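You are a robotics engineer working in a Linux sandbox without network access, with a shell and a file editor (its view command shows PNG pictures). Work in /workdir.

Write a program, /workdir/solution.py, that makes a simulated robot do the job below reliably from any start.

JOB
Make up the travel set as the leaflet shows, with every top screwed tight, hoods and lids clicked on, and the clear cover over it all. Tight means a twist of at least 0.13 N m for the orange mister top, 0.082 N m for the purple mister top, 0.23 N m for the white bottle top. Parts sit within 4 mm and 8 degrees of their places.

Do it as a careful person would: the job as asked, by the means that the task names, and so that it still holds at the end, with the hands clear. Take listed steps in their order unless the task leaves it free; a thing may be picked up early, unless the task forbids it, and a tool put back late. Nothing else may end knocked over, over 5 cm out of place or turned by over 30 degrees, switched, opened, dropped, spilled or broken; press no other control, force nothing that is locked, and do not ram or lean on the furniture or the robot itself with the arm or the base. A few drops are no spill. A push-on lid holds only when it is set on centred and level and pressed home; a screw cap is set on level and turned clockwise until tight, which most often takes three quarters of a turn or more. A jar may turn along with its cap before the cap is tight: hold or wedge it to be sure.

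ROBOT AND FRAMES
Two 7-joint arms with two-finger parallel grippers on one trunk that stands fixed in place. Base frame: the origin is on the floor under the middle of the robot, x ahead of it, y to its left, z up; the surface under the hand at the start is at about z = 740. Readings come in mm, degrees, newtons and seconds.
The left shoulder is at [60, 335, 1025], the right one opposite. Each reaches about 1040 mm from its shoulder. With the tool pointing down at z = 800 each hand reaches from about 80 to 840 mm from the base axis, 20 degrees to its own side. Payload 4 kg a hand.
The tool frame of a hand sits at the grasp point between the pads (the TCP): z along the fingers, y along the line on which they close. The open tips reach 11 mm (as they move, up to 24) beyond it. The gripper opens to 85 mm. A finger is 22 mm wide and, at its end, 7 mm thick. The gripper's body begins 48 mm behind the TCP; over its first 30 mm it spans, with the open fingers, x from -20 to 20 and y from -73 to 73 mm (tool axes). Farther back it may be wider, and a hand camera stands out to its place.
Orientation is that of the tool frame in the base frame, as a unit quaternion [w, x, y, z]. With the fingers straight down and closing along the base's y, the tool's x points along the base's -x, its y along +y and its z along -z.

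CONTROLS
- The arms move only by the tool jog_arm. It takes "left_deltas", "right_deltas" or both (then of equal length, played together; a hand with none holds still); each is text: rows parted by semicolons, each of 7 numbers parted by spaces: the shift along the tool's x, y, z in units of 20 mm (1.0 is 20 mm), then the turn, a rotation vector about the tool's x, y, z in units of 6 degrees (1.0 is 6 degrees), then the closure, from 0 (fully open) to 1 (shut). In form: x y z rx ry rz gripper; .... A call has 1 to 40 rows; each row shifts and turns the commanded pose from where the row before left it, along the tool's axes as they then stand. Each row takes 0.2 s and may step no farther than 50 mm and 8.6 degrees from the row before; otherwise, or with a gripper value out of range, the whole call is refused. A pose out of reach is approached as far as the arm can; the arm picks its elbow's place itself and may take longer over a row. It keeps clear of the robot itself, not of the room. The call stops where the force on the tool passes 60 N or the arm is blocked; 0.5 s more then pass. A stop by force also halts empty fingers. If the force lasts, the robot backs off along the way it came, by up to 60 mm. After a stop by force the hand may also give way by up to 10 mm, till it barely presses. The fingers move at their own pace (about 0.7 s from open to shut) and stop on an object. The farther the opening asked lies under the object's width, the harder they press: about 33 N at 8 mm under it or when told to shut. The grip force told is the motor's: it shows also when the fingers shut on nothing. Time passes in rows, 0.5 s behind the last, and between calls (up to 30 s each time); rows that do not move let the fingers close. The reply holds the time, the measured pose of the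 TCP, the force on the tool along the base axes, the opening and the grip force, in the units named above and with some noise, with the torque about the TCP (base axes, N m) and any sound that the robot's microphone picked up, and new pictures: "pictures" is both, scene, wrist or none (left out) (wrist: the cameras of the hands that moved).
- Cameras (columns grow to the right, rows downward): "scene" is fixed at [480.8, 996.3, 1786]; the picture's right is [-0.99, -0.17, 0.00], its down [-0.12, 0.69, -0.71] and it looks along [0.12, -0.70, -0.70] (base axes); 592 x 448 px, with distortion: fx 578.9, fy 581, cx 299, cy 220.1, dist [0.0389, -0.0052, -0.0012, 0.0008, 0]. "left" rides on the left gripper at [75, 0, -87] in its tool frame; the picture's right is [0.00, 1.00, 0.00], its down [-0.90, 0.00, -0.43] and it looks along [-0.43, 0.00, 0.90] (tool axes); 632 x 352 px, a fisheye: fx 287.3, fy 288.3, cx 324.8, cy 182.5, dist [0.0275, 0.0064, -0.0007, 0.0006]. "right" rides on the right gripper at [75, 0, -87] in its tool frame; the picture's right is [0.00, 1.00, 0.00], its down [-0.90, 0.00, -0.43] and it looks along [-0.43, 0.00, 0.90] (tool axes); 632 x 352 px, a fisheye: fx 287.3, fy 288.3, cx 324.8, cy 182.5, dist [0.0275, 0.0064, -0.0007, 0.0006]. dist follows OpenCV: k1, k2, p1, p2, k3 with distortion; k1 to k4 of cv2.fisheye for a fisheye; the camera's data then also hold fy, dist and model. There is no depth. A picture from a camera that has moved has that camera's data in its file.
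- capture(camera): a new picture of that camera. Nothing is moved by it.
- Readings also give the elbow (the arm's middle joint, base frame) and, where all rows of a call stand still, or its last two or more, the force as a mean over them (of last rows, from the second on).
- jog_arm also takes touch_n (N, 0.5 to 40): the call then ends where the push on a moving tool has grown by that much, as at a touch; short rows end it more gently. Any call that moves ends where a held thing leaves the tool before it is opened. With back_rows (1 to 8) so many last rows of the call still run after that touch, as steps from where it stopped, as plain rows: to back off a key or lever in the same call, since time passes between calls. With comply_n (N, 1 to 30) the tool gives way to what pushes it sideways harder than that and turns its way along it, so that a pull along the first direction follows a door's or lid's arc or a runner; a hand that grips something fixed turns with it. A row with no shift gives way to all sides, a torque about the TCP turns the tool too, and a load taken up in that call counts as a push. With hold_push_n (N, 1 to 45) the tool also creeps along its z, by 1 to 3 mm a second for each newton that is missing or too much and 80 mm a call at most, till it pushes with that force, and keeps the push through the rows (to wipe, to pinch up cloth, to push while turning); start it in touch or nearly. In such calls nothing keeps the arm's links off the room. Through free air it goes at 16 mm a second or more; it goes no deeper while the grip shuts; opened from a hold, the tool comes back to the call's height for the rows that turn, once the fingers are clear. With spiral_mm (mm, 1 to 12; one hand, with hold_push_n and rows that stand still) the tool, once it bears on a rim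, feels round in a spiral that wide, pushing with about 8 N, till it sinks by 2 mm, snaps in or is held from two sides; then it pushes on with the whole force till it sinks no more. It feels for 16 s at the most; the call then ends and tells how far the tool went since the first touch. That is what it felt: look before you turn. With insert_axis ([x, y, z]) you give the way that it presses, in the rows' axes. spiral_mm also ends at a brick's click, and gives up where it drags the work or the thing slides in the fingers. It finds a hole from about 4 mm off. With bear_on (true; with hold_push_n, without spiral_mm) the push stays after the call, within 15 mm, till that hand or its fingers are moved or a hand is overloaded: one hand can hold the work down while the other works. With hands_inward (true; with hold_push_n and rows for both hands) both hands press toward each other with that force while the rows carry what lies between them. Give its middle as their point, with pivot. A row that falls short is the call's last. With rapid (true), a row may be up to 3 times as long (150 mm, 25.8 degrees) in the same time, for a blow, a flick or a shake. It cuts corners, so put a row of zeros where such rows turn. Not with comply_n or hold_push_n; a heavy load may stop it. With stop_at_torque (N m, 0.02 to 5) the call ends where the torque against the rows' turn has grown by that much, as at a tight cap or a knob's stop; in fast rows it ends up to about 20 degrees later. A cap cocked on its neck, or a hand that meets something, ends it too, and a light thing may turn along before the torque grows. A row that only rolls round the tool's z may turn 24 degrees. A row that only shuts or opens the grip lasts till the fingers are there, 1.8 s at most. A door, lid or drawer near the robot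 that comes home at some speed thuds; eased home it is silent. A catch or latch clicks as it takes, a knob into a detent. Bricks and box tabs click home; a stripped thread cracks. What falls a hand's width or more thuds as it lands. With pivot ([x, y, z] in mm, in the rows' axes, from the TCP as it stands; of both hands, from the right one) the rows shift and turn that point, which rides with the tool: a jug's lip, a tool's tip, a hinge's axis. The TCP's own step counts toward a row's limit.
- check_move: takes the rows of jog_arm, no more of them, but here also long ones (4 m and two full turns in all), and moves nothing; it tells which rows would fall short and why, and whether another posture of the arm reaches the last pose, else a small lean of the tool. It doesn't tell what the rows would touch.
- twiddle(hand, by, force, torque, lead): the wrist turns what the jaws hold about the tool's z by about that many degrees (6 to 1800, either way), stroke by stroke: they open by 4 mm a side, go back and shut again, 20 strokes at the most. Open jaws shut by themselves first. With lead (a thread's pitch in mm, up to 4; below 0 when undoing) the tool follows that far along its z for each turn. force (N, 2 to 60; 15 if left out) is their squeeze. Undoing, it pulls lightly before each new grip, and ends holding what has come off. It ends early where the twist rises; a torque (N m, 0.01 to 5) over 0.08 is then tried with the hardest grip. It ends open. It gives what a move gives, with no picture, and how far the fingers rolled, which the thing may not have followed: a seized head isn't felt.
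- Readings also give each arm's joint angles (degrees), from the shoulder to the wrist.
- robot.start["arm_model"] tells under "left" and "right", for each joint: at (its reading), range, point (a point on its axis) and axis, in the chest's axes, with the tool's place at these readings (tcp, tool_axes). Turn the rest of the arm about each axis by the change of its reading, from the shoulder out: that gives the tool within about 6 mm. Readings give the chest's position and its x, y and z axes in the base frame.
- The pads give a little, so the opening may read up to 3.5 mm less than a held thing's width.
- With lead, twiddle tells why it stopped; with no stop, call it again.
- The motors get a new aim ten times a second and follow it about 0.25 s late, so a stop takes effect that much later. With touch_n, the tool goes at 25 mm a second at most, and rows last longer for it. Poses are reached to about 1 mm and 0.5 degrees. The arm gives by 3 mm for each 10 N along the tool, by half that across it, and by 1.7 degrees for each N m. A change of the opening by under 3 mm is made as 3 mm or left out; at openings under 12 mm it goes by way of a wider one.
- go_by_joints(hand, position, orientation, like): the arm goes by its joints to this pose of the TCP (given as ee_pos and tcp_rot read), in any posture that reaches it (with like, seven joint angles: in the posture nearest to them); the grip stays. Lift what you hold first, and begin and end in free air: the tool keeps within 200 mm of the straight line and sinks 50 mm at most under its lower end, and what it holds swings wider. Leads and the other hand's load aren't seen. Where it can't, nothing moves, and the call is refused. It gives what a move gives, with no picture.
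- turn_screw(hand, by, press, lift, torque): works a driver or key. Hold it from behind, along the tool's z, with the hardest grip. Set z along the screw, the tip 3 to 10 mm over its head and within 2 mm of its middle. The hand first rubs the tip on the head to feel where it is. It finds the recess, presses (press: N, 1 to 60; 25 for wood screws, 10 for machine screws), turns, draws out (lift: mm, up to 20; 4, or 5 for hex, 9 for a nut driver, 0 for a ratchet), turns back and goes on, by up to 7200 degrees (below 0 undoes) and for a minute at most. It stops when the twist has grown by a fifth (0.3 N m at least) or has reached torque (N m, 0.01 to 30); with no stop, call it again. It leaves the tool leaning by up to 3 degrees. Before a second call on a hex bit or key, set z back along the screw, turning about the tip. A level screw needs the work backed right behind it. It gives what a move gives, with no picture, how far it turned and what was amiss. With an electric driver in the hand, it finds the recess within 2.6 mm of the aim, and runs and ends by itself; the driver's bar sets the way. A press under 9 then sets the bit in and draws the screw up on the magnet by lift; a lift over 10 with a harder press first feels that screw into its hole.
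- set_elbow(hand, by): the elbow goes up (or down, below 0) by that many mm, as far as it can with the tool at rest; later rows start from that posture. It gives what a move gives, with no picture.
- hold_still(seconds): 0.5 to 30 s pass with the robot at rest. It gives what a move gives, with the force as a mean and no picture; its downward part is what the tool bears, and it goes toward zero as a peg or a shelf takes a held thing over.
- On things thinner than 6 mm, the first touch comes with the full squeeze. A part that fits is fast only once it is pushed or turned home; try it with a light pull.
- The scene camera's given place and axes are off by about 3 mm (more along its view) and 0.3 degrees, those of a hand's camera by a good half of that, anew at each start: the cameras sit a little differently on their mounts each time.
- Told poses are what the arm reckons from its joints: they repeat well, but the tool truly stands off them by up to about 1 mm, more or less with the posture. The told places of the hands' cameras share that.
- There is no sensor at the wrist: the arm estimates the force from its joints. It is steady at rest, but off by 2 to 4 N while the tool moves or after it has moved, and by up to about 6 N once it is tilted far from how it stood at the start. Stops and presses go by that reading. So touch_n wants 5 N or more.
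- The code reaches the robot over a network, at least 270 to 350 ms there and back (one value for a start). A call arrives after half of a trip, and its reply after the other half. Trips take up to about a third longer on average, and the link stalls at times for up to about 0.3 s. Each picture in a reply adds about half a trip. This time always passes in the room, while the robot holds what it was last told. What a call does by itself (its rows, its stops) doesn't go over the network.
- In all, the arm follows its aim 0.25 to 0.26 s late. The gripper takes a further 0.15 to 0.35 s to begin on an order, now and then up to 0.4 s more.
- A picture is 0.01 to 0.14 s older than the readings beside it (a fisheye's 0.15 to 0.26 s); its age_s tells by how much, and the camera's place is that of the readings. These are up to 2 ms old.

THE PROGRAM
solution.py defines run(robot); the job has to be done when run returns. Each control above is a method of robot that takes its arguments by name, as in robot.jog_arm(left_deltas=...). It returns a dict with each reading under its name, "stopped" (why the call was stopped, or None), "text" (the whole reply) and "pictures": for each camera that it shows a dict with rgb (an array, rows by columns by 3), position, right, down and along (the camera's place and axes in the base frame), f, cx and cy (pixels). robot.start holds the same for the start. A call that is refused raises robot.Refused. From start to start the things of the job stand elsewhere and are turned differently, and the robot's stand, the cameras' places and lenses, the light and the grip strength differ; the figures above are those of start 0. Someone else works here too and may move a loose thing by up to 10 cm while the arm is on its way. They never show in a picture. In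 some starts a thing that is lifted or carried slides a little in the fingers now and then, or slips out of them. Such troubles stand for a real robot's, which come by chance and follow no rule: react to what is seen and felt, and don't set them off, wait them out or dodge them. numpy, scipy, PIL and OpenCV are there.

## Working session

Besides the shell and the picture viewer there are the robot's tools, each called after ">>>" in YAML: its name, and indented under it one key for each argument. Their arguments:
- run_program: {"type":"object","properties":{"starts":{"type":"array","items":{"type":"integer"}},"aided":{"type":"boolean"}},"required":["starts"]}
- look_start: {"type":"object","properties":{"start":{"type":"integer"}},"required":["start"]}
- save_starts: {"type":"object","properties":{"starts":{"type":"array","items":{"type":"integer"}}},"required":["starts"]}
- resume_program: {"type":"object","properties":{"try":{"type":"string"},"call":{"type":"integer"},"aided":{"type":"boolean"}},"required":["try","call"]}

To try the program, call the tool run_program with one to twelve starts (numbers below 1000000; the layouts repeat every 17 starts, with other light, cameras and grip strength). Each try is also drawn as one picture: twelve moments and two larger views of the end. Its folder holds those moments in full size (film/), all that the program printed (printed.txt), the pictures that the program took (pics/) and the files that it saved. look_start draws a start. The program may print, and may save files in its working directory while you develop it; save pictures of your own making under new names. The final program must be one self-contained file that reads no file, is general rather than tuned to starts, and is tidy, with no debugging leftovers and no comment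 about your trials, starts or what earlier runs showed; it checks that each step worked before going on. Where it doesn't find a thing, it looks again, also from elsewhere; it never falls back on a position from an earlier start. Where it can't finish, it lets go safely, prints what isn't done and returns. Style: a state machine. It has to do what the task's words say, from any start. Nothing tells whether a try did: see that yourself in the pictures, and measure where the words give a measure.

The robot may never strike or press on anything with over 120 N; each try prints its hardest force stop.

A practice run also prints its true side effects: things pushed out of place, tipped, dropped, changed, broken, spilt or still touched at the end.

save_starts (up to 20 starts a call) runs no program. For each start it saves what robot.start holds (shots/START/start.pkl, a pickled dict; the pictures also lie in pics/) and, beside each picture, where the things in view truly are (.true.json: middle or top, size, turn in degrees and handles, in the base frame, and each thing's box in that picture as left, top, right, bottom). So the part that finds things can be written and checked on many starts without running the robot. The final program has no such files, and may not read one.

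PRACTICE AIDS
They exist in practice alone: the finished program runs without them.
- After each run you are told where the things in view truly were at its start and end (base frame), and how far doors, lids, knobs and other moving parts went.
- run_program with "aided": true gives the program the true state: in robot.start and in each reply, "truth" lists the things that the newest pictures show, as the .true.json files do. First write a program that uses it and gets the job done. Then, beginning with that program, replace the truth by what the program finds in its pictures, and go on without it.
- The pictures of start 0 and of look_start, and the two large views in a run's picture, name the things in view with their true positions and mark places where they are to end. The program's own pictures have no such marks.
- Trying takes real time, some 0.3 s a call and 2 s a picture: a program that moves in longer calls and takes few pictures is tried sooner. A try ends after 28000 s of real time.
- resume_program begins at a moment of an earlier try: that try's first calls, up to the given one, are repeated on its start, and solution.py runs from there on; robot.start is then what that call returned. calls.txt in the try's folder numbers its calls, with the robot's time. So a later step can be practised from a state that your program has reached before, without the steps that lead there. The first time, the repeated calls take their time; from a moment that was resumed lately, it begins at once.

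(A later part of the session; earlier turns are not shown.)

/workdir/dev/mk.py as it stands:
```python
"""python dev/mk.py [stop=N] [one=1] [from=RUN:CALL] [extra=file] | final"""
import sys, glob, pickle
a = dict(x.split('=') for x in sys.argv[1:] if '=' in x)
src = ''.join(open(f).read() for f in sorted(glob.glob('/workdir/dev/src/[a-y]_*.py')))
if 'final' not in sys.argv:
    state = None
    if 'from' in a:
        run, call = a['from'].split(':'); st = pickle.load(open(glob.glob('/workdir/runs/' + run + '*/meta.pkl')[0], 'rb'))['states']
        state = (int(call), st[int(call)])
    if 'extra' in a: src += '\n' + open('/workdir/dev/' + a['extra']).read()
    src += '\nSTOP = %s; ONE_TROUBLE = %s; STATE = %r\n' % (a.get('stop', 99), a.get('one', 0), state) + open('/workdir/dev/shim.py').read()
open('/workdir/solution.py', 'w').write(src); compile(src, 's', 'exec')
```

```bash
cd /workdir; L=runs/029_start0/log.txt; awk '/== screw/{f=1} f{print} /== check orange/{if(f)exit}' $L | cut -c1-150 | sed 's/^ *//; s/ J  *$//; s/  */ /g' | head -90
```

```text
159 == screw orange mister top at well 1
160 . jog r 363s [779.53 148.97 950.46] h33.9 l37.3 r-0.1 F [2.1, 0.4, -1.0] o 31.4 0.0
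161 . go_ r 366s [ 707.18 -37.23 1000.02] h68.9 l57.9 r0.3 F [2.8, -1.5, -2.0] o 31.4 0.0 J [ -27 84 -105 78 69 50 21] 
162 . go_ l 373s [721.55 177.69 949.9 ] h-25.8 l70.0 r-0.0 F [3.0, -1.1, -0.2] o 59.1 0.0 J [-22 46 -37 117 14 -40 21] 
163 . jog l 375s [739.7 169.59 899.68] h-26.4 l69.9 r0.0 F [4.0, -0.2, -0.8] o 85.1 0.0
163 truth travel case [735, 34] y-96 t0 [740, 770]; orange mister [779, 149] y-88 t0 [760, 866]; purple mister [796, -192] y-114 t0 [750, 856]
163 case case(734.4,34.1,740.0 y-96.0 ax0.0,0.0) s0.90
164 . jog l 377s [739.71 169.6 900. ] h-26.3 l70.0 r0.1 F [4.0, -0.1, -0.8] o 41.9 0.0
165 . jog l 379s [774.2 151.29 884.88] h-26.4 l69.9 r0.0 F [2.2, -0.3, -0.7] o 41.9 0.1
166 . jog l 384s [774.41 152.2 794.7 ] h-26.3 l70.0 r0.1 F [2.6, 0.1, -0.3] o 41.9 0.0 J {'touch_n': 8} 
167 . jog l 385s [774.41 152.3 795.2 ] h-26.3 l70.0 r0.1 F [2.6, 0.2, -0.2] o 31.7 25.7
168 . jog r 388s [779.62 149. 950.83] h68.9 l57.9 r-0.3 F [1.0, -0.1, -0.2] o 37.3 0.1
169 . jog r 391s [778.92 150.9 888.83] h68.9 l57.9 r-0.3 F [0.9, -0.9, -0.7] o 37.3 0.1
169 truth travel case [735, 34] y-96 t0 [740, 770]; orange mister [779, 150] y-88 t0 [760, 866]; purple mister [796, -192] y-114 t0 [750, 856]
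169 fit orange mi(777.8,150.2,828.0 y-96.1 ax0.0,0.0) -> orange mi(779.9,149.0,827.9 y-96.1 ax0.0,-0.2) top [779.94 148.84 865.92] s0.77
170 . jog r 394s [779.6 149.01 844.69] h68.8 l58.2 r0.2 F [0.1, -1.2, -1.0] o 31.4 0.0 J {'touch_n': 8} 
171 . jog r 396s [779.52 148.12 845.58] h79.3 l58.2 r0.3 F [2.3, -1.9, -1.0] o 31.4 0.1
171 twist -0.23 [ 2.6 0.8 -1.2] 31.7
172 . jog r 401s [779.02 149.01 845.11] h41.9 l58.4 r0.2 F [-1.6, -0.5, 1.8] o 24.4 19.2
172 twist -0.02 [ 4.3 -0.9 -0.9] 31.7
173 . jog r 405s [779.85 148.65 844.61] h79.4 l58.4 r-0.2 F [2.2, -0.8, -2.4] o 31.7 0.2
173 twist -0.07 [ 2.7 -1. -1.4] 31.7
174 . jog r 409s [779.59 148.97 844.04] h42.0 l58.5 r-0.2 F [-0.7, -1.9, 1.4] o 24.1 19.6
174 twist -0.23 [ 5.1 1.2 -1.3] 31.7
175 . jog r 413s [779.82 149.15 844.03] h79.2 l58.5 r0.1 F [2.4, -1.2, -1.5] o 31.4 0.0
175 twist -0.47 [ 2.7 1. -1.4] 31.7
176 . jog r 418s [780.09 148.75 843.81] h42.0 l58.4 r-0.2 F [-1.3, -0.5, 0.4] o 24.4 19.0
176 twist -0.00 [ 6.1 -0.1 -1.6] 31.7
177 . jog r 421s [779.41 149.65 843.63] h79.4 l58.5 r0.2 F [0.7, -1.7, -1.3] o 31.7 0.1
177 twist -0.18 [ 3.6 -0.2 -1. ] 31.7
178 . jog r 426s [779.83 148.9 844.6 ] h42.1 l57.8 r0.1 F [-1.9, -0.6, 1.7] o 24.1 19.5
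178 twist -0.14 [ 6.3 0.4 -1.3] 31.7
179 . jog r 429s [781.35 148.08 845. ] h79.6 l57.8 r0.2 F [2.5, -1.0, -0.9] o 31.4 0.0
179 twist -0.04 [ 2.1 -1.2 0.2] 31.7
180 . jog r 433s [779.79 148.6 843.75] h41.8 l58.1 r-0.1 F [0.4, -0.3, 0.2] o 24.1 19.4
180 twist -0.18 [ 4.3 -1.3 -1.1] 31.7
181 . jog r 436s [779.99 149.47 843.19] h79.1 l57.7 r-0.3 F [1.1, -1.4, -0.1] o 31.4 0.0
181 twist -0.21 [ 2.4 -0.5 -0.5] 31.7
182 . jog r 441s [780.19 149.6 843.45] h41.8 l58.1 r-0.1 F [-0.9, -0.5, 3.5] o 24.1 18.7
182 twist -0.22 [ 4.5 0.8 -1.5] 31.7
183 . jog r 444s [779.53 149.2 843.76] h79.1 l58.1 r-0.0 F [2.6, -0.7, -1.5] o 31.4 0.0
183 twist -0.29 [ 2.7 0.3 -1.2] 31.7
184 . jog r 448s [780. 149.17 843.44] h41.8 l58.0 r0.1 F [-0.4, -1.4, 1.5] o 24.1 18.9
184 twist -0.16 [ 4.7 -0.2 -1.2] 31.7
185 . jog r 452s [779.29 149.56 842.98] h79.2 l57.7 r-0.1 F [2.2, -0.5, 0.1] o 31.4 0.0
185 twist -0.35 [ 2.8 -0.2 -0.5] 31.7
186 . jog r 456s [780.2 149.16 842.54] h41.6 l58.0 r-0.1 F [-0.1, -1.8, 1.1] o 24.4 19.1
186 twist -0.41 [ 4.7 -0.2 -1.5] 31.7
187 . jog r 458s [780. 150.27 842.7 ] h79.2 l57.7 r-0.0 F [2.6, -1.2, -1.1] o 31.4 0.1
187 twist -0.36 [ 2.9 0.1 -1.2] 31.7
188 . jog r 463s [780.27 148.84 842.79] h42.0 l58.3 r-0.2 F [-3.1, -0.3, 2.5] o 24.1 19.2
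188 twist -0.15 [ 5.9 -0.7 -1.6] 31.7
189 . jog r 466s [780.66 148.92 843.36] h79.4 l58.1 r-0.1 F [2.7, -2.5, 0.8] o 31.4 0.1
189 twist -0.09 [ 3.2 -0.9 -1. ] 31.7
190 . jog r 470s [780.1 149.51 842.68] h41.7 l58.2 r-0.3 F [-1.9, -0.2, 3.5] o 24.4 18.8
190 twist 0.14 [ 6. -0.3 -1.8] 31.7
191 . jog r 474s [781.27 147.92 842.76] h79.5 l58.1 r0.1 F [0.5, -0.5, -1.5] o 31.7 0.2
191 twist -0.14 [ 2.6 -0.1 -1.1] 31.7
192 . jog r 478s [779.68 148.9 841.85] h41.9 l58.0 r-0.1 F [0.4, -0.9, 1.6] o 24.1 18.8
192 twist -0.18 [ 4.8 1. -1.2] 31.7
193 . jog r 481s [779.96 148.88 842.41] h79.3 l57.8 r-0.3 F [1.6, -1.9, -1.8] o 31.4 0.0
193 twist -0.09 [ 3. -0.4 -1.7] 31.7
194 . jog r 486s [779.54 149.35 841.96] h42.3 l58.1 r0.0 F [1.5, -1.2, 2.2] o 24.4 19.1
194 twist -0.43 [ 5.2 0.9 -1.8] 31.7
195 . jog r 488s [780.31 149.47 846.34] h68.6 l58.0 r0.0 F [1.7, -1.2, 0.0] o 31.7 0.0
196 . jog r 491s [779.4 149.28 948.24] h68.6 l58.0 r-0.1 F [1.8, -2.2, -0.5] o 31.7 0.1
197 . jog r 493s [725.52 9.19 988.87] h68.6 l58.1 r-0.1 F [2.9, -0.1, -1.5] o 31.7 0.0
198 . jog l 495s [774.3 151.9 795.39] h-26.3 l69.9 r0.1 F [2.5, 0.6, -1.1] o 44.9 0.1
199 . jog l 497s [773.8 151.9 949.89] h-26.3 l69.9 r0.1 F [3.1, -0.1, -1.6] o 44.9 0.0
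200 . go_ l 504s [ 399.67 449.39 1040.58] h20.0 l10.0 r0.1 F [1.8, 1.6, -0.5] o 44.9 0.0 J [-93 19 -92 104 24 68 -25] 
200 == check orange mister top at well 1
```

```bash
cd /workdir && wc -l dev/src/*.py dev/shim.py dev/mk.py && cat dev/src/a_head.py dev/src/b_things.py
```

```text
  120 dev/src/a_head.py
  140 dev/src/b_things.py
  165 dev/src/c_view.py
  266 dev/src/d_find.py
  233 dev/src/e_arm.py
  170 dev/src/f_plan.py
  369 dev/src/g_job.py
   91 dev/shim.py
   12 dev/mk.py
 1566 total
"""Makes up the travel set: bottles, tops, hoods, pots, lids and tools go into the case, the cover over them.

Lengths are in mm, angles in degrees, forces in N. A hand's attitude is given by its heading (where the
fingers point, seen from above) and its lean from the vertical. A part keeps the lean at which it was
picked, so that it stays upright.
"""
import copy
import functools
import math
from dataclasses import dataclass

import cv2
import numpy as np
from scipy.spatial import cKDTree
from scipy.spatial.transform import Rotation

TABLE = 740.0
UP = np.array([0.0, 0.0, 1.0])
HANDS = ('left', 'right')
TRAVEL_HEIGHT = 950.0


class Trouble(Exception):
    """A step did not go as it should."""


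# ---------------------------------------------------------------------------------------------- geometry

def turn(angle):
    c, s = math.cos(math.radians(angle)), math.sin(math.radians(angle))
    return np.array([[c, -s, 0.0], [s, c, 0.0], [0.0, 0.0, 1.0]])


def attitude(heading, lean):
    """Tool axes, with the camera on the upper, far side of the fingers."""
    c, s = math.cos(math.radians(lean)), math.sin(math.radians(lean))
    return turn(heading) @ np.array([[c, 0.0, s], [0.0, -1.0, 0.0], [s, 0.0, -c]])


def wrap(angle, period=360.0):
    return (angle + period / 2) % period - period / 2


def point(xy, z):
    return np.array([xy[0], xy[1], z], float)


def apart(a, b):
    return math.hypot(a[0] - b[0], a[1] - b[1])


def circle(radius, height, count=48):
    """Points of a level circle round the z axis, and the tangents at them."""
    a = np.linspace(0, 2 * np.pi, count, endpoint=False)
    c, s = np.cos(a), np.sin(a)
    return np.stack([radius * c, radius * s, np.full(count, float(height))], 1), np.stack([-s, c, 0 * a], 1)


def line(a, b, pitch=3.0):
    """Points along a straight edge, short of its ends, and the tangents at them."""
    a, b = np.array(a, float), np.array(b, float)
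    length = np.linalg.norm(b - a)
    t = np.linspace(1.2, length - 1.2, max(2, int(length / pitch)))[:, None] / length
    return a + t * (b - a), np.tile((b - a) / length, (len(t), 1))


def joined(edges):
    return np.vstack([e[0] for e in edges]), np.vstack([e[1] for e in edges])


def rectangle(length, width, height, pitch=3.0):
    corners = [(u * length / 2, v * width / 2, height) for u, v in ((-1, -1), (1, -1), (1, 1), (-1, 1))]
    return joined([line(corners[i - 1], corners[i], pitch) for i in range(4)])


# ----------------------------------------------------------------------------------------------- gripper

def finger_links(opening):
    """The links of one finger: outline in the tool's (y, z) plane and half width along x."""
    y = opening / 2
    tip = math.sqrt(57.5 ** 2 - (y - 5.7) ** 2) - 33
    swing = math.radians(40) - math.asin((y - 5.7) / 57.5)
    elbow = np.array([30.6 + 31.8 * math.cos(swing - 0.13), -83.5 + 31.8 * math.sin(swing - 0.13)])
    knuckle = np.array([y + 25.5, tip - 51])
    inner = np.array([y + 7.5, tip - 44.5])
    return [
        ([(y, tip), (y + 7.3, tip), (y + 7.3, tip - 38), (y, tip - 38)], 11.0),
        ([(y + 7, tip - 17), (y + 12, tip - 22), (y + 15, tip - 36), (y + 7, tip - 38)], 9.0),
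        ([(y + 2, tip - 38), (y + 14, tip - 36), knuckle + (3, 5.5), knuckle + (6, 0), knuckle + (0, -6),
          inner + (-4, -6)], 13.5),
        ([knuckle + (0, 6), knuckle + (6, 2), elbow + (6, 0), elbow + (-6, 0), knuckle + (-6, 0)], 10.0),
        ([inner + (0, 6), inner + (6, 2), (19, -79), (7, -77), inner + (-6, 2)], 19.5),
        ([elbow + (6, 0), (37, -90), (25, -83), elbow + (-4, 5)], 10.0)]


def finger_corners(opening):
    """Corner points, in the tool frame, of each link of both fingers."""
    return [np.array([(x, side * y, z) for y, z in outline for x in (-half, half)])
            for outline, half in finger_links(opening) for side in (-1, 1)]


def prism(outline, half, pitch=6.0):
    """Points (a, b, c) on a prism: its outline is given in (a, b), and c runs from -half to half."""
    outline = np.array(outline, float)
    rim = np.vstack([np.linspace(a, b, math.ceil(apart(a, b) / pitch), endpoint=False)
                     for a, b in zip(outline, np.roll(outline, -1, 0))])
    return np.vstack([np.column_stack([rim, np.full(len(rim), c)]) for c in np.linspace(-half, half, 2 + int(half / 6))])


@functools.cache
def hand_points(opening):
    """Points, in the tool frame, all over the fingers, the body, the wrist and the camera."""
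    palm = ([(-22, -48), (22, -48), (38, -78), (38, -96), (-38, -96), (-38, -78)], 19.0)
    fittings = (([(-55, -78), (-30, -78), (-30, -118), (-55, -118)], 18.0),
                ([(62, -95), (91, -80), (101, -100), (72, -114), (38, -124), (38, -112)], 14.0),
                ([(38, -136), (84, -136), (84, -160), (38, -160)], 46.0))
    parts = [prism(*link)[:, (2, 0, 1)] * (1, side, 1) for link in finger_links(opening) for side in (-1, 1)]
    parts += [prism(*palm)[:, (2, 0, 1)]] + [prism(*fitting)[:, (0, 2, 1)] for fitting in fittings]
    parts += [circle(38 if z > -190 else 48, z, 24)[0] for z in range(-96, -330, -14)]
    return np.vstack(parts)

# ------------------------------------------------------------------------------------------------ things

# Log red/green and blue/green against the table, the spread of these, and the range of log brightness.
COLOURS = {
    'green': ((-0.45, -0.18), 0.09, -1.3, 0.4), 'yellow': ((0.17, -0.60), 0.09, -1.0, 0.5),
    'pink': ((0.48, 0.29), 0.09, -1.4, 0.3), 'orange': ((0.52, -0.45), 0.09, -1.5, 0.1),
    'purple': ((0.31, 0.68), 0.11, -1.7, 0.1), 'red': ((0.90, -0.04), 0.13, -1.9, -0.2),
    'teal': ((-0.56, 0.11), 0.10, -1.2, 0.4), 'white': ((0.01, 0.09), 0.045, -0.9, 0.8),
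    'clear': ((0.02, 0.0), 0.06, -0.7, 0.8), 'black': ((-0.02, 0.15), 0.13, -3.0, -1.0),
    'wood': ((0.25, -0.26), 0.08, -1.3, 0.1), 'plate': ((-0.12, 0.20), 0.05, -0.5, 0.5),
    'navy': ((-0.24, 0.37), 0.08, -1.5, -0.3)}


@dataclass(frozen=True)
class Kind:
    """An upright, round thing. Heights count from its foot."""
    name: str
    colour: str
    profile: tuple
    rings: tuple
    foot: float = TABLE

    @property
    def height(self):
        return self.profile[-1][1]

    @property
    def radius(self):
        return max(r for r, _ in self.profile)

    def radius_at(self, height):
        radii, heights = zip(*self.profile)
        return np.interp(height, heights, radii)

    def edges(self):
        if self is SPATULA:
            return rectangle(16, 3, self.height, 1.0)
        return joined([circle(r, h) for r, h in self.rings])

    def steps(self):
        """A few cylinders (radius, height) that hold the thing."""
        if self is FUNNEL:
            return [(self.radius_at(h), h + 8) for h in (3, 11, 19, 27)] + [(5.7, self.height)]
        return sorted({r: h for r, h in self.profile}.items())


def squeeze_bottle(colour):
    return Kind(colour + ' bottle', colour, ((18, 0), (18, 63), (10, 70), (10, 86)), ((7, 86), (17.7, 64)))


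def mister_top(colour):
    return Kind(colour + ' mister top', colour, ((12, 0), (12, 16), (8.5, 17), (8.5, 22), (7, 23), (7, 38)),
                ((6.8, 37), (12.1, 16)), 818.0)


def hood(colour):
    return Kind(colour + ' hood', colour, ((11, 0), (11, 24)), ((10.8, 24),))


MISTER = Kind('mister bottle', 'clear', ((16.5, 0), (16.5, 68), (9.5, 75), (9.5, 90)),
              ((9.2, 90), (16.3, 68), (16.3, 35), (15.5, 1)))
GREEN, YELLOW, PINK = (squeeze_bottle(colour) for colour in ('green', 'yellow', 'pink'))
ORANGE_TOP, PURPLE_TOP = mister_top('orange'), mister_top('purple')
ORANGE_HOOD, PURPLE_HOOD = hood('orange'), hood('purple')
CAP = Kind('white bottle top', 'white', ((13.5, 0), (13.5, 22)), ((13.15, 21.3),))
POT = Kind('cream pot', 'white', ((21.3, 0), (21.3, 21), (19.5, 22), (19.5, 30)), ((16.25, 30), (19.5, 30)))
LID = Kind('pot lid', 'teal', ((22.5, 0), (22.5, 11)), ((22.4, 10.6),))
FUNNEL = Kind('funnel', 'red', ((23, 0), (23, 3), (5.7, 35), (4.8, 54)), ((23.1, 2), (3, 54.5)))
DROPPER = Kind('dropper', 'black', ((4, 0), (4, 50), (7, 56), (7, 80), (4, 85)), ((7.1, 77),), 746.0)
SPATULA = Kind('spatula', 'red', ((4, 0), (4, 47), (8, 48), (8, 78)), (), 746.0)


@dataclass(frozen=True)
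class Fixture:
    """A box-like thing. Its blocks and its marks, of the telling colour, are (from u, to u, width, top z)."""
    name: str
    colour: str
    blocks: tuple
    marks: tuple
    foot: float = TABLE

    @property
    def height(self):
        return max(top for *_, top in self.blocks) - TABLE


CASE = Fixture('case', 'plate', ((-156, 156, 136, 770),), ((-151, 151, 126, 770),))
RACK = Fixture('rack', 'wood', ((-112, -3, 40, 818), (-112, 112, 48, 768)),
               ((-110, 110, 38, 766), (-112, 112, 48, 744)))
COVER = Fixture('cover', 'navy', ((-155, 155, 134, 853), (-30, 30, 15, 872)),
                ((-30, 30, 15, 870), (-30, 30, 15, 860)))

PLATE = 770.0
# The case's wells: place along and across it, radius, and height of the floor.
WELLS = ((-120, 31, 16.7, 748), (-60, 31, 16.7, 748), (0, 31, 18.15, 748), (60, 31, 18.15, 748),
         (120, 31, 18.15, 748), (-112, -31, 21.8, 758), (-46, -31, 21.8, 758), (22, -31, 23.3, 758),
         (80, -31, 3.95, 748), (125, -31, 3.95, 748))
RACK_HOLES = {PURPLE_TOP: -85, ORANGE_TOP: -30, SPATULA: 35, DROPPER: 85}
# In the order in which they are searched for, the plainest first.
LOOSE = {GREEN: 1, YELLOW: 1, PINK: 1, FUNNEL: 1, LID: 2, POT: 2, PURPLE_HOOD: 1, ORANGE_HOOD: 1, CAP: 3, MISTER: 2}


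@dataclass(eq=False)
class Thing:
    kind: object
    xy: np.ndarray
    foot: float = TABLE
    yaw: float = 0.0
    axis: tuple = (0.0, 0.0, 1.0)

    @property
    def top(self):
        return self.centre(self.kind.height)

    def centre(self, height=0.0):
        return point(self.xy, self.foot) + height * np.array(self.axis)

    def at(self, u, v=0.0):
        return self.xy + turn(self.yaw)[:2, :2] @ (u, v)

    def hulls(self):
        """Sets of points whose convex hulls cover the thing."""
        if isinstance(self.kind, Fixture):
            return [np.array([point(self.at(u, v), z) for u in np.linspace(a, b, 7) for v in (-w / 2, w / 2)
                              for z in (self.foot, self.foot + top - TABLE)]) for a, b, w, top in self.kind.blocks]
        rims = [circle(r, 0, 12)[0] + self.centre(h) for r, h in self.kind.profile]
        return [np.vstack(pair) for pair in zip(rims, rims[1:])]

    def distance(self, points):
        """How far each of some points is from the thing."""
        if isinstance(self.kind, Fixture):
            local = (points[..., :2] - self.xy) @ turn(self.yaw)[:2, :2]
            gaps = [np.stack([np.abs(local[..., 0] - (a + b) / 2) - (b - a) / 2, np.abs(local[..., 1]) - w / 2,
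                              points[..., 2] - top - self.foot + TABLE], -1) for a, b, w, top in self.kind.blocks]
        else:
            out = np.linalg.norm(points[..., :2] - self.xy, axis=-1)
            gaps = [np.stack([out - r, points[..., 2] - self.foot - h], -1) for r, h in self.kind.steps()]
        return np.min([np.linalg.norm(np.maximum(g, 0), axis=-1) + np.minimum(g.max(-1), 0) for g in gaps], 0)
```

```bash
cd /workdir && cat dev/src/c_view.py dev/src/d_find.py
```

```text
# ------------------------------------------------------------------------------------------------ seeing

class View:
    """A picture of a hand's camera, with the place that it was taken from."""

    def __init__(self, picture, tcp, tool, opening, offset=(0, 0, 0), white=None):
        self.picture, self.tcp, self.tool, self.opening = picture, tcp, tool, opening
        self.origin = np.asarray(picture['position'], float) + tool @ offset
        self.axes = np.array([picture['right'], picture['down'], picture['along']], float)
        self.focal = np.array([picture['f'], picture.get('fy', picture['f'])], float)
        self.centre = np.array([picture['cx'], picture['cy']], float) - 0.5
        self.lens = np.asarray(picture['dist'], float)
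        self.rgb = cv2.GaussianBlur(picture['rgb'].astype(np.float32), (0, 0), 0.7)
        self.log = np.log(self.rgb + 6)
        self.framed = self._frame_mask()
        self.free = self.framed * (1 - self._finger_mask())
        self.table = self._table_colour(white)

    def project(self, points):
        local = (np.asarray(points) - self.origin) @ self.axes.T
        across = np.hypot(local[..., 0], local[..., 1]) + 1e-9
        angle = np.minimum(np.arctan2(across, local[..., 2]), 1.5)
        scale = angle * (1 + angle ** 2 * np.polyval(self.lens[::-1], angle ** 2)) / across
        return local[..., :2] * scale[..., None] * self.focal + self.centre

    @staticmethod
    def sample(image, pixels):
        grid = np.asarray(pixels, np.float32)
        grid = grid if grid.ndim == 3 else grid.reshape(1, -1, 2)
        values = cv2.remap(image, grid[..., 0], grid[..., 1], cv2.INTER_LINEAR)
        return values.reshape(np.shape(pixels)[:-1] + image.shape[2:])

    def _frame_mask(self):
        rows, columns = np.indices(self.rgb.shape[:2])
        mask = (np.hypot(columns - self.centre[0], rows - self.centre[1]) < 1.08 * self.focal[0]).astype(np.float32)
        mask[:2] = mask[-2:] = mask[:, :2] = mask[:, -2:] = 0
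        return mask

    def _finger_mask(self):
        mask = np.zeros(self.rgb.shape[:2], np.uint8)
        for corners in finger_corners(self.opening):
            between = (corners[:, None] + corners[None]).reshape(-1, 3) / 2
            pixels = self.project(self.tcp + between @ self.tool.T)
            cv2.fillConvexPoly(mask, cv2.convexHull(np.round(pixels).astype(np.int32)), 1)
        return cv2.dilate(mask, np.ones((7, 7), np.uint8)).astype(np.float32)

    def covered_by(self, things, margin=2):
        mask = np.zeros(self.rgb.shape[:2], np.uint8)
        for hull in (hull for thing in things for hull in thing.hulls()):
            cv2.fillConvexPoly(mask, cv2.convexHull(np.round(self.project(hull)).astype(np.int32)), 1)
        return cv2.dilate(mask, np.ones((2 * margin + 1,) * 2, np.uint8)).astype(np.float32)

    def without(self, things, margin=2):
        """The same view, blind where some things stand."""
        view = copy.copy(self)
        view.free = self.free * (1 - self.covered_by(things, margin))
        return view

    def _table_colour(self, white):
        """Log colour of the bare table top, against which all other colours are judged."""
        x, y = np.meshgrid(np.arange(505, 900, 6.0), np.arange(-460, 560, 6.0))
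        pixels = self.project(np.stack([x, y, np.full_like(x, TABLE)], -1))
        colours = self.sample(self.log, pixels)[self.sample(self.free, pixels) > 0.99]
        if len(colours) < 50:
            return np.full(3, 5.0) if white is None else white
        tint = chroma(colours)
        usual = np.median(tint, 0) if white is None else chroma(white)
        for _ in range(3):
            distance = np.linalg.norm(tint - usual, axis=1)
            bare = distance <= max(0.06, np.percentile(distance, 5))
            usual = np.median(tint[bare], 0)
        return np.median(colours[bare], 0)

    def likeness(self, colour):
        """For each pixel, from 0 to 1, how well it matches a colour."""
        tint, spread, darkest, brightest = COLOURS[colour]
        relative = self.log - self.table.astype(np.float32)
        error = chroma(relative) - np.float32(tint)
        length = np.linalg.norm(tint)
        if length > 0.3:
            along = np.float32(tint) / length
            error = error - 0.5 * (error @ along)[..., None] * along
        light = relative[..., 1]
        beyond = np.maximum(0, np.maximum(darkest - light, light - brightest))
        match = np.exp(-0.5 * ((error ** 2).sum(-1) / spread ** 2 + (beyond / 0.15) ** 2))
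        if colour == 'clear':
            glints = self.detail()[..., 1] ** 2
            match = match * 1.6 * glints / (glints + 0.015 ** 2 + 4 * np.median(glints[self.free > 0]))
        return match.astype(np.float32)

    def detail(self):
        """The fine structure of the picture without its soft shadows: all that there is to see of clear plastic."""
        grey = self.log.mean(2)
        around = cv2.GaussianBlur(grey * self.free, (0, 0), 2.5) / (cv2.GaussianBlur(self.free, (0, 0), 2.5) + 1e-4)
        return np.dstack([cv2.GaussianBlur((grey - around) * self.free, (0, 0), 0.6)] * 3)

    def edges(self, points, tangents, reach, mask=None):
        """Offsets (pixels, along the normals) of the picture's edges from a model's, and how clear they are."""
        pixels = self.project(points)
        along = self.project(points + 0.2 * tangents) - pixels
        along /= np.linalg.norm(along, axis=1, keepdims=True) + 1e-9
        normals = along[:, ::-1] * (1, -1)
        steps = np.arange(-reach - 1, reach + 1.01, 0.5)
        probe = pixels[:, None] + steps[None, :, None] * normals[:, None]
        profile = sum(self.sample(self.rgb, probe + k * along[:, None]) for k in (-1, 0, 1)) / 3
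        slope = np.linalg.norm(profile[:, 2:] - profile[:, :-2], axis=2)
        steps = steps[1:-1]
        inner = slope[:, 1:-1]
        peaks = inner * ((inner >= slope[:, :-2]) & (inner >= slope[:, 2:]))
        best = np.argmax(peaks * np.exp(-0.5 * (steps[1:-1] / reach) ** 2), axis=1)
        row = np.arange(len(points))
        before, peak, after = (slope[row, best + k] for k in (0, 1, 2))
        offsets = steps[best + 1] + 0.25 * np.clip((before - after) / (before - 2 * peak + after - 1e-6), -1, 1)
        contrast = peaks[row, best] / (0.04 * profile.mean((1, 2)) + 2.5)
        seen = self.sample(self.free if mask is None else mask, pixels) > 0.99
        return pixels, normals, offsets, seen * contrast ** 2 / (1 + contrast ** 2), seen


def chroma(log_colour):
    return log_colour[..., ::2] - log_colour[..., 1:2]


def fit_edges(views, model, guess, freedom, reaches=(4, 3, 2, 1.5), unmasked=False):
    """Adjusts a model's parameters till its edges lie on those of the pictures.

    model(parameters, view) gives points, their tangents and which of them the view can see. freedom is how far
    each parameter may be expected to lie from the guess. Returns the parameters and the share of the visible
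    model that an edge was found for.
    """
    guess, freedom = np.array(guess, float), np.array(freedom, float)
    values, support = guess.copy(), 0.0
    for reach in reaches:
        slopes, offsets, weights, visible = [], [], [], 0
        for view in views:
            points, tangents, shown = model(values, view)
            pixels, normals, offset, weight, seen = view.edges(points, tangents, reach, view.framed if unmasked else None)
            moved = [view.project(model(values + step, view)[0]) for step in 0.05 * np.eye(len(values))]
            slopes.append(np.stack([((m - pixels) * normals).sum(1) / 0.05 for m in moved], 1))
            offsets.append(offset)
            weights.append(weight * shown)
            visible += (seen * shown).sum()
        slopes, offsets, weights = np.vstack(slopes), np.concatenate(offsets), np.concatenate(weights)
        change = np.zeros(len(values))
        for tolerance in np.geomspace(reach, 0.5, 6):
            trust = weights / (1 + ((offsets - slopes @ change) / tolerance) ** 2) ** 2
            change = np.linalg.solve(slopes.T @ (slopes * trust[:, None]) + np.diag(freedom ** -2),
                                     slopes.T @ (trust * offsets) + (guess - values) / freedom ** 2)
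        values = values + change
        support = (weights * (np.abs(offsets - slopes @ change) < 1.0)).sum() / (visible + 4)
    return values, support


def camera_offset(views):
    """How far, in the tool's axes, a camera sits from its told place; judged by the open finger tips."""
    points, tangents = joined([line(a, b, 0.8) for s in (-1, 1) for a, b in (
        ((10.65, s * 42.6, 7.6), (10.65, s * 49.3, 7.6)), ((7, s * 42.6, 10.75), (-7, s * 42.6, 10.75)),
        ((10.65, s * 49.3, 6), (10.65, s * 49.3, -4)), ((-10.9, s * 42.6, 4), (-10.9, s * 42.6, -15)))])

    def model(offset, view):
        return view.tcp + (points - offset) @ view.tool.T, tangents @ view.tool.T, 1.0

    offset, support = fit_edges(views, model, (0, 0, 0), (2, 2, 3), (8, 5, 3, 2), unmasked=True)
    return offset if support > 0.3 else np.zeros(3)


class Chart:
    """A grid over part of the table, onto which pictures are laid out at a chosen height."""

    def __init__(self, low, high, pitch):
        self.pitch = pitch
        self.x, self.y = np.meshgrid(np.arange(low[0], high[0], pitch), np.arange(low[1], high[1], pitch))

    @classmethod
    def around(cls, xy, reach, pitch):
        return cls(np.subtract(xy[:2], reach), np.add(xy[:2], reach), pitch)

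    def pixels(self, view, z):
        return view.project(np.stack([self.x, self.y, np.full_like(self.x, z)], -1))

    def offsets(self, reach):
        steps = np.arange(-math.ceil(reach / self.pitch), math.ceil(reach / self.pitch) + 1) * self.pitch
        return np.meshgrid(steps, steps)

    @staticmethod
    def average(values, free, kernel):
        """Mean of the visible values under a kernel at each place, and the share of the kernel that is visible."""
        kernel = (kernel / kernel.sum()).astype(np.float32)
        seen = cv2.filter2D(free, -1, kernel, borderType=cv2.BORDER_CONSTANT)
        return cv2.filter2D(values * free, -1, kernel, borderType=cv2.BORDER_CONSTANT) / (seen + 0.05), seen

    def disc(self, view, likeness, radius, z):
        pixels = self.pixels(view, z)
        return self.average(view.sample(likeness, pixels), view.sample(view.free, pixels),
                            np.hypot(*self.offsets(radius)) <= max(radius, self.pitch))

    def ring(self, view, picture, radius, z):
        """How well the edges round each place follow a circle (-1 to 1), and the share of it that is visible."""
        pixels = self.pixels(view, z)
        image, free = view.sample(picture, pixels), view.sample(view.free, pixels)
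        gx, gy = (cv2.Sobel(image, -1, a, 1 - a, scale=0.125 / self.pitch) for a in (1, 0))
        energy = (gx * gx + gy * gy).sum(2) + 0.04 ** 2
        dx, dy = self.offsets(radius + 2 * self.pitch)
        band = np.exp(-0.5 * ((np.hypot(dx, dy) - radius) / (0.6 * self.pitch)) ** 2)
        band, angle = (band / band.sum()).astype(np.float32), 2 * np.arctan2(dy, dx).astype(np.float32)
        fit = (cv2.filter2D((gx * gx - gy * gy).sum(2) / energy * free, -1, band * np.cos(angle))
               + cv2.filter2D(2 * (gx * gy).sum(2) / energy * free, -1, band * np.sin(angle)))
        seen = cv2.filter2D(free, -1, band, borderType=cv2.BORDER_CONSTANT)
        return fit / (seen + 0.05), seen

    def weight(self, view, z):
        """Views from close above count most."""
        drop = max(view.origin[2] - z, 1.0)
        return (drop ** 2 / (drop ** 2 + (self.x - view.origin[0]) ** 2 + (self.y - view.origin[1]) ** 2)) ** 2

    def peaks(self, score, count, spacing):
        score, found = score.copy(), []
        for _ in range(count):
            index = np.unravel_index(np.argmax(score), score.shape)
            found.append((np.array([self.x[index], self.y[index]]), float(score[index])))
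            score[np.hypot(self.x - self.x[index], self.y - self.y[index]) < spacing] = -1
        return found


def evidence(views, chart, kind, foot):
    """For each place of a chart, how much the views speak for such a thing standing there (0 to 1)."""
    total, weights = np.zeros_like(chart.x), 0.0
    levels = np.array((0.7, 0.8, 0.9) if kind in (DROPPER, SPATULA) else (0.15, 0.45, 0.7)) * kind.height
    for view in views:
        weight = chart.weight(view, foot + kind.height)
        if weight.max() < 0.1:
            continue
        likeness = view.likeness(kind.colour)
        discs = [chart.disc(view, likeness, (0.3 if kind is SPATULA else 0.85) * kind.radius_at(h), foot + h)
                 for h in levels]
        picture = 3 * view.detail() if kind is MISTER else view.log
        rings = [chart.ring(view, picture, r, foot + h) for r, h in kind.rings]
        colour = np.mean([value for value, _ in discs], 0)
        shape = np.maximum(0, np.mean([value for value, _ in rings], 0)) if rings else colour
        weight = weight * np.mean([seen for _, seen in discs + rings], 0) ** 3
        total = total + weight * np.sqrt(np.maximum(0, colour * shape))
        weights = weights + weight
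    return (total / (weights + 0.1)) ** 2


def find_fixture(views, chart, kind):
    """The likeliest place of a box-like thing, and how well it fits there (0 to 1)."""
    layers = []
    for *_, z in kind.marks:
        total, weights = 0.0, 0.0
        for view in views:
            pixels = chart.pixels(view, z)
            weight = chart.weight(view, z) * view.sample(view.free, pixels)
            total, weights = total + weight * view.sample(view.likeness(kind.colour), pixels), weights + weight
        layers.append((total / (weights + 0.01)).astype(np.float32))
    dx, dy = chart.offsets(max(math.hypot(max(-a, b), w / 2) for a, b, w, _ in kind.marks) + 12)
    best = (-1.0, None, None)
    for yaw in np.arange(-90, 90, 3.0):
        u, v = np.tensordot(turn(-yaw)[:2, :2], (dx, dy), 1)
        score = 0.0
        for layer, (a, b, w, _) in zip(layers, kind.marks):
            out = np.maximum(np.abs(u - (a + b) / 2) - (b - a) / 2, np.abs(v) - w / 2)
            inside = np.clip(0.5 - out / chart.pitch, 0, 1)
            border = np.clip(0.5 - (out - 10) / chart.pitch, 0, 1) - inside
            kernel = inside / inside.sum() - 0.7 * border / border.sum()
            score = score + cv2.filter2D(layer, -1, kernel.astype(np.float32), borderType=cv2.BORDER_CONSTANT)
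        (xy, value), = chart.peaks(score / len(layers), 1, 1)
        best = max(best, (value, xy, yaw), key=lambda entry: entry[0])
    return Thing(kind, best[1], TABLE, best[2]), best[0]


def fit_case(views, case, reaches=(9, 6, 4, 2.5, 1.5)):
    """Refines the place of the case by its plate and its wells. Returns it with the support."""
    rims = [circle(r, PLATE, int(12 + 1.5 * r)) for _, _, r, _ in WELLS]
    points, tangents = joined([rectangle(302, 126, PLATE, 5)]
                              + [(p + (*well[:2], 0), t) for (p, t), well in zip(rims, WELLS)])

    def model(values, _):
        axes = turn(values[2])
        return points @ axes.T + point(values, values[3]), tangents @ axes.T, 1.0

    values, support = fit_edges(views, model, (*case.xy, case.yaw, 0.0), (8, 8, 4, 1), reaches)
    return Thing(CASE, values[:2], TABLE, values[2]), support


def fit_part(view, part, freedom, reaches=(3, 2, 1.5), heading=0.0, pivot=0.0):
    """Refines the place of a part by its edges. Returns it with the support.

    freedom is how far it may be expected to shift and to turn, about the point at the height of the pivot,
    along and about three axes: that of the heading, that across it and the vertical.
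    """
    kind, frame = part.kind, turn(heading)
    points, tangents = rectangle(60, 15, kind.height, 1.5) if kind is COVER else kind.edges()
    outward = np.cross(tangents, UP)
    levels = np.arange(0.0, kind.height + 0.1, 1.0)
    tilted = Rotation.from_rotvec(np.cross(UP, part.axis)).as_matrix()

    def placement(values):
        axes = (Rotation.from_rotvec(frame @ (*values[3:5], 0), degrees=True).as_matrix()
                @ tilted @ turn(part.yaw + values[5]))
        return part.centre(pivot) + frame @ values[:3] - pivot * axes[:, 2], axes

    def model(values, _):
        foot, axes = placement(values)
        shown = 1.0
        if kind not in (COVER, SPATULA, MISTER):
            eye = (view.origin - foot) @ axes
            rise = (levels - points[:, 2:]) / (eye[2] - points[:, 2:])
            passing = np.linalg.norm(points[:, None, :2] + rise[..., None] * (eye - points)[:, None, :2], axis=2)
            shown = ~((levels > points[:, 2:] + 2.5) & (passing < kind.radius_at(levels) + 0.2)).any(1)
        return (points + values[6] * outward) @ axes.T + foot, tangents @ axes.T, shown

    spin = freedom[5] if kind in (COVER, SPATULA) else 0.01
    values, support = fit_edges([view], model, np.zeros(7), (*freedom[:5], spin, 0.3), reaches)
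    foot, axes = placement(values)
    return Thing(kind, foot[:2], foot[2], part.yaw + values[5], tuple(axes[:, 2])), support


class Table:
    """What is known of the things on the table."""

    WHOLE = Chart((480, -500), (960, 620), 3)
    FRONT = Chart((490, -480), (860, 440), 2)

    def __init__(self):
        self.case = self.rack = None
        self.loose, self.placed, self.refuted = [], [], []

    def things(self, without=None):
        things = [self.case, self.rack] + self.loose + [thing for _, thing in self.placed]
        return [thing for thing in things if thing is not None and thing is not without]

    def in_well(self, well):
        return [thing for at, thing in self.placed if at == well]

    def well(self, well):
        return self.case.xy if well is None else self.case.at(*WELLS[well][:2])

    def move_case(self, case):
        self.case = case
        for well, thing in self.placed:
            thing.xy, thing.axis = self.well(well), tuple(UP)

    def find_case(self, views, chart):
        rough, _ = find_fixture(views, chart, CASE)
        near = sorted(views, key=lambda view: apart(view.origin, rough.xy))[:4]
        yaws = [self.case.yaw + wrap(rough.yaw - self.case.yaw, 180)] if self.case else [rough.yaw, rough.yaw - 180]
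        case, support = max((fit_case(near, Thing(CASE, rough.xy, TABLE, yaw)) for yaw in yaws), key=lambda fit: fit[1])
        if support < 0.3:
            raise Trouble('the case is not to be seen')
        self.move_case(case)

    def refine_case(self, view):
        """Brings the place of the case up to date from a close view."""
        clear = view.without([thing for _, thing in self.placed], 1)
        case, support = fit_case([clear], self.case)
        if support < 0.5:
            self.find_case([view], Chart.around(self.case.xy, 290, 3))
            case, support = fit_case([view.without([thing for _, thing in self.placed], 1)], self.case)
        if support < 0.4:
            raise Trouble('the case is not to be seen')
        self.move_case(case)

    def read(self, views, wanted):
        """Finds the case, the rack and the parts that are still wanted (a list of kinds)."""
        self.find_case(views, self.WHOLE)
        self.loose = []
        views = [view.without(self.things(self.rack)) for view in views]
        self._find_rack(views, [kind for kind in RACK_HOLES if kind in wanted])
        cover, score = find_fixture(views, self.WHOLE, COVER)
        views = [view.without([self.rack] + self.loose) for view in views]
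        if score > 0.15:
            self.loose.append(cover)
        for kind in LOOSE:
            if kind is MISTER and score > 0.15:
                views = [view.without([cover]) for view in views]
            found = self._find_loose(views, kind, wanted.count(kind)) if kind in wanted else []
            self.loose += found
            views = [view.without(found) for view in views]

    def _find_rack(self, views, contents):
        rack, _ = find_fixture(views, self.WHOLE, RACK)
        if self.rack:
            yaws = [self.rack.yaw + wrap(rack.yaw - self.rack.yaw, 180)]
        else:
            yaws = [rack.yaw, rack.yaw - 180]
        options = []
        for turned in (Thing(RACK, rack.xy, TABLE, yaw) for yaw in yaws):
            charts = [Chart.around(turned.at(RACK_HOLES[kind]), 14, 1) for kind in contents]
            peaks = [chart.peaks(evidence(views, chart, kind, kind.foot), 1, 1)[0] for chart, kind in zip(charts, contents)]
            found = [Thing(kind, xy, kind.foot, turned.yaw) for kind, (xy, score) in zip(contents, peaks) if score > 0.05]
            options.append((sum(score for _, score in peaks), turned, found))
        _, self.rack, found = max(options, key=lambda option: option[0])
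        self.loose += found

    def _find_loose(self, views, kind, count):
        chart = self.FRONT
        score = evidence(views, chart, kind, TABLE)
        ground = np.stack([chart.x, chart.y, np.full_like(chart.x, TABLE + 1)], -1)
        for thing in self.things():
            score[thing.distance(ground) < kind.radius - 5] = 0
        for other, xy in self.refuted:
            score[np.hypot(chart.x - xy[0], chart.y - xy[1]) < 15] *= 0.3 if other is kind else 1
        return [Thing(kind, xy) for xy, value in chart.peaks(score, count, 2 * kind.radius - 2) if value > 0.04]

    def disturbed(self, view):
        """Whether a loose thing near the hand stands elsewhere than it did."""
        for thing in self.loose:
            if thing.kind is not COVER and apart(thing.xy, view.origin) < 200:
                chart = Chart.around(thing.xy, 135, 2.5)
                score = evidence([view.without(self.things(thing))], chart, thing.kind, thing.foot)
                away = np.hypot(chart.x - thing.xy[0], chart.y - thing.xy[1])
                if score[away < 112].max() > max(0.1, 3 * score[away < 9].max()):
                    return True
        return False

    def locate(self, view, part):
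        """Measures the place of a standing part in a close view."""
        if part.kind is COVER:
            rough, score = find_fixture([view], Chart.around(part.xy, 70, 1.5), COVER)
            rough.yaw = part.yaw + wrap(rough.yaw - part.yaw, 180)
        else:
            chart = Chart.around(part.xy, 20 + part.kind.radius, 1)
            score = evidence([view], chart, part.kind, part.foot)
            (xy, score), = chart.peaks(score * (np.hypot(chart.x - part.xy[0], chart.y - part.xy[1]) < 16), 1, 1)
            rough = Thing(part.kind, xy, part.foot, part.yaw)
        found, support = fit_part(view, rough, (3, 3, 0.3, 0.1, 0.1, 5), (5, 3, 2, 1.5))
        if score < 0.05 or support < 0.25:
            self.refuted.append((part.kind, part.xy))
            raise Trouble('the %s is not where it was seen' % part.kind.name)
        part.xy, part.yaw = found.xy, found.yaw
```

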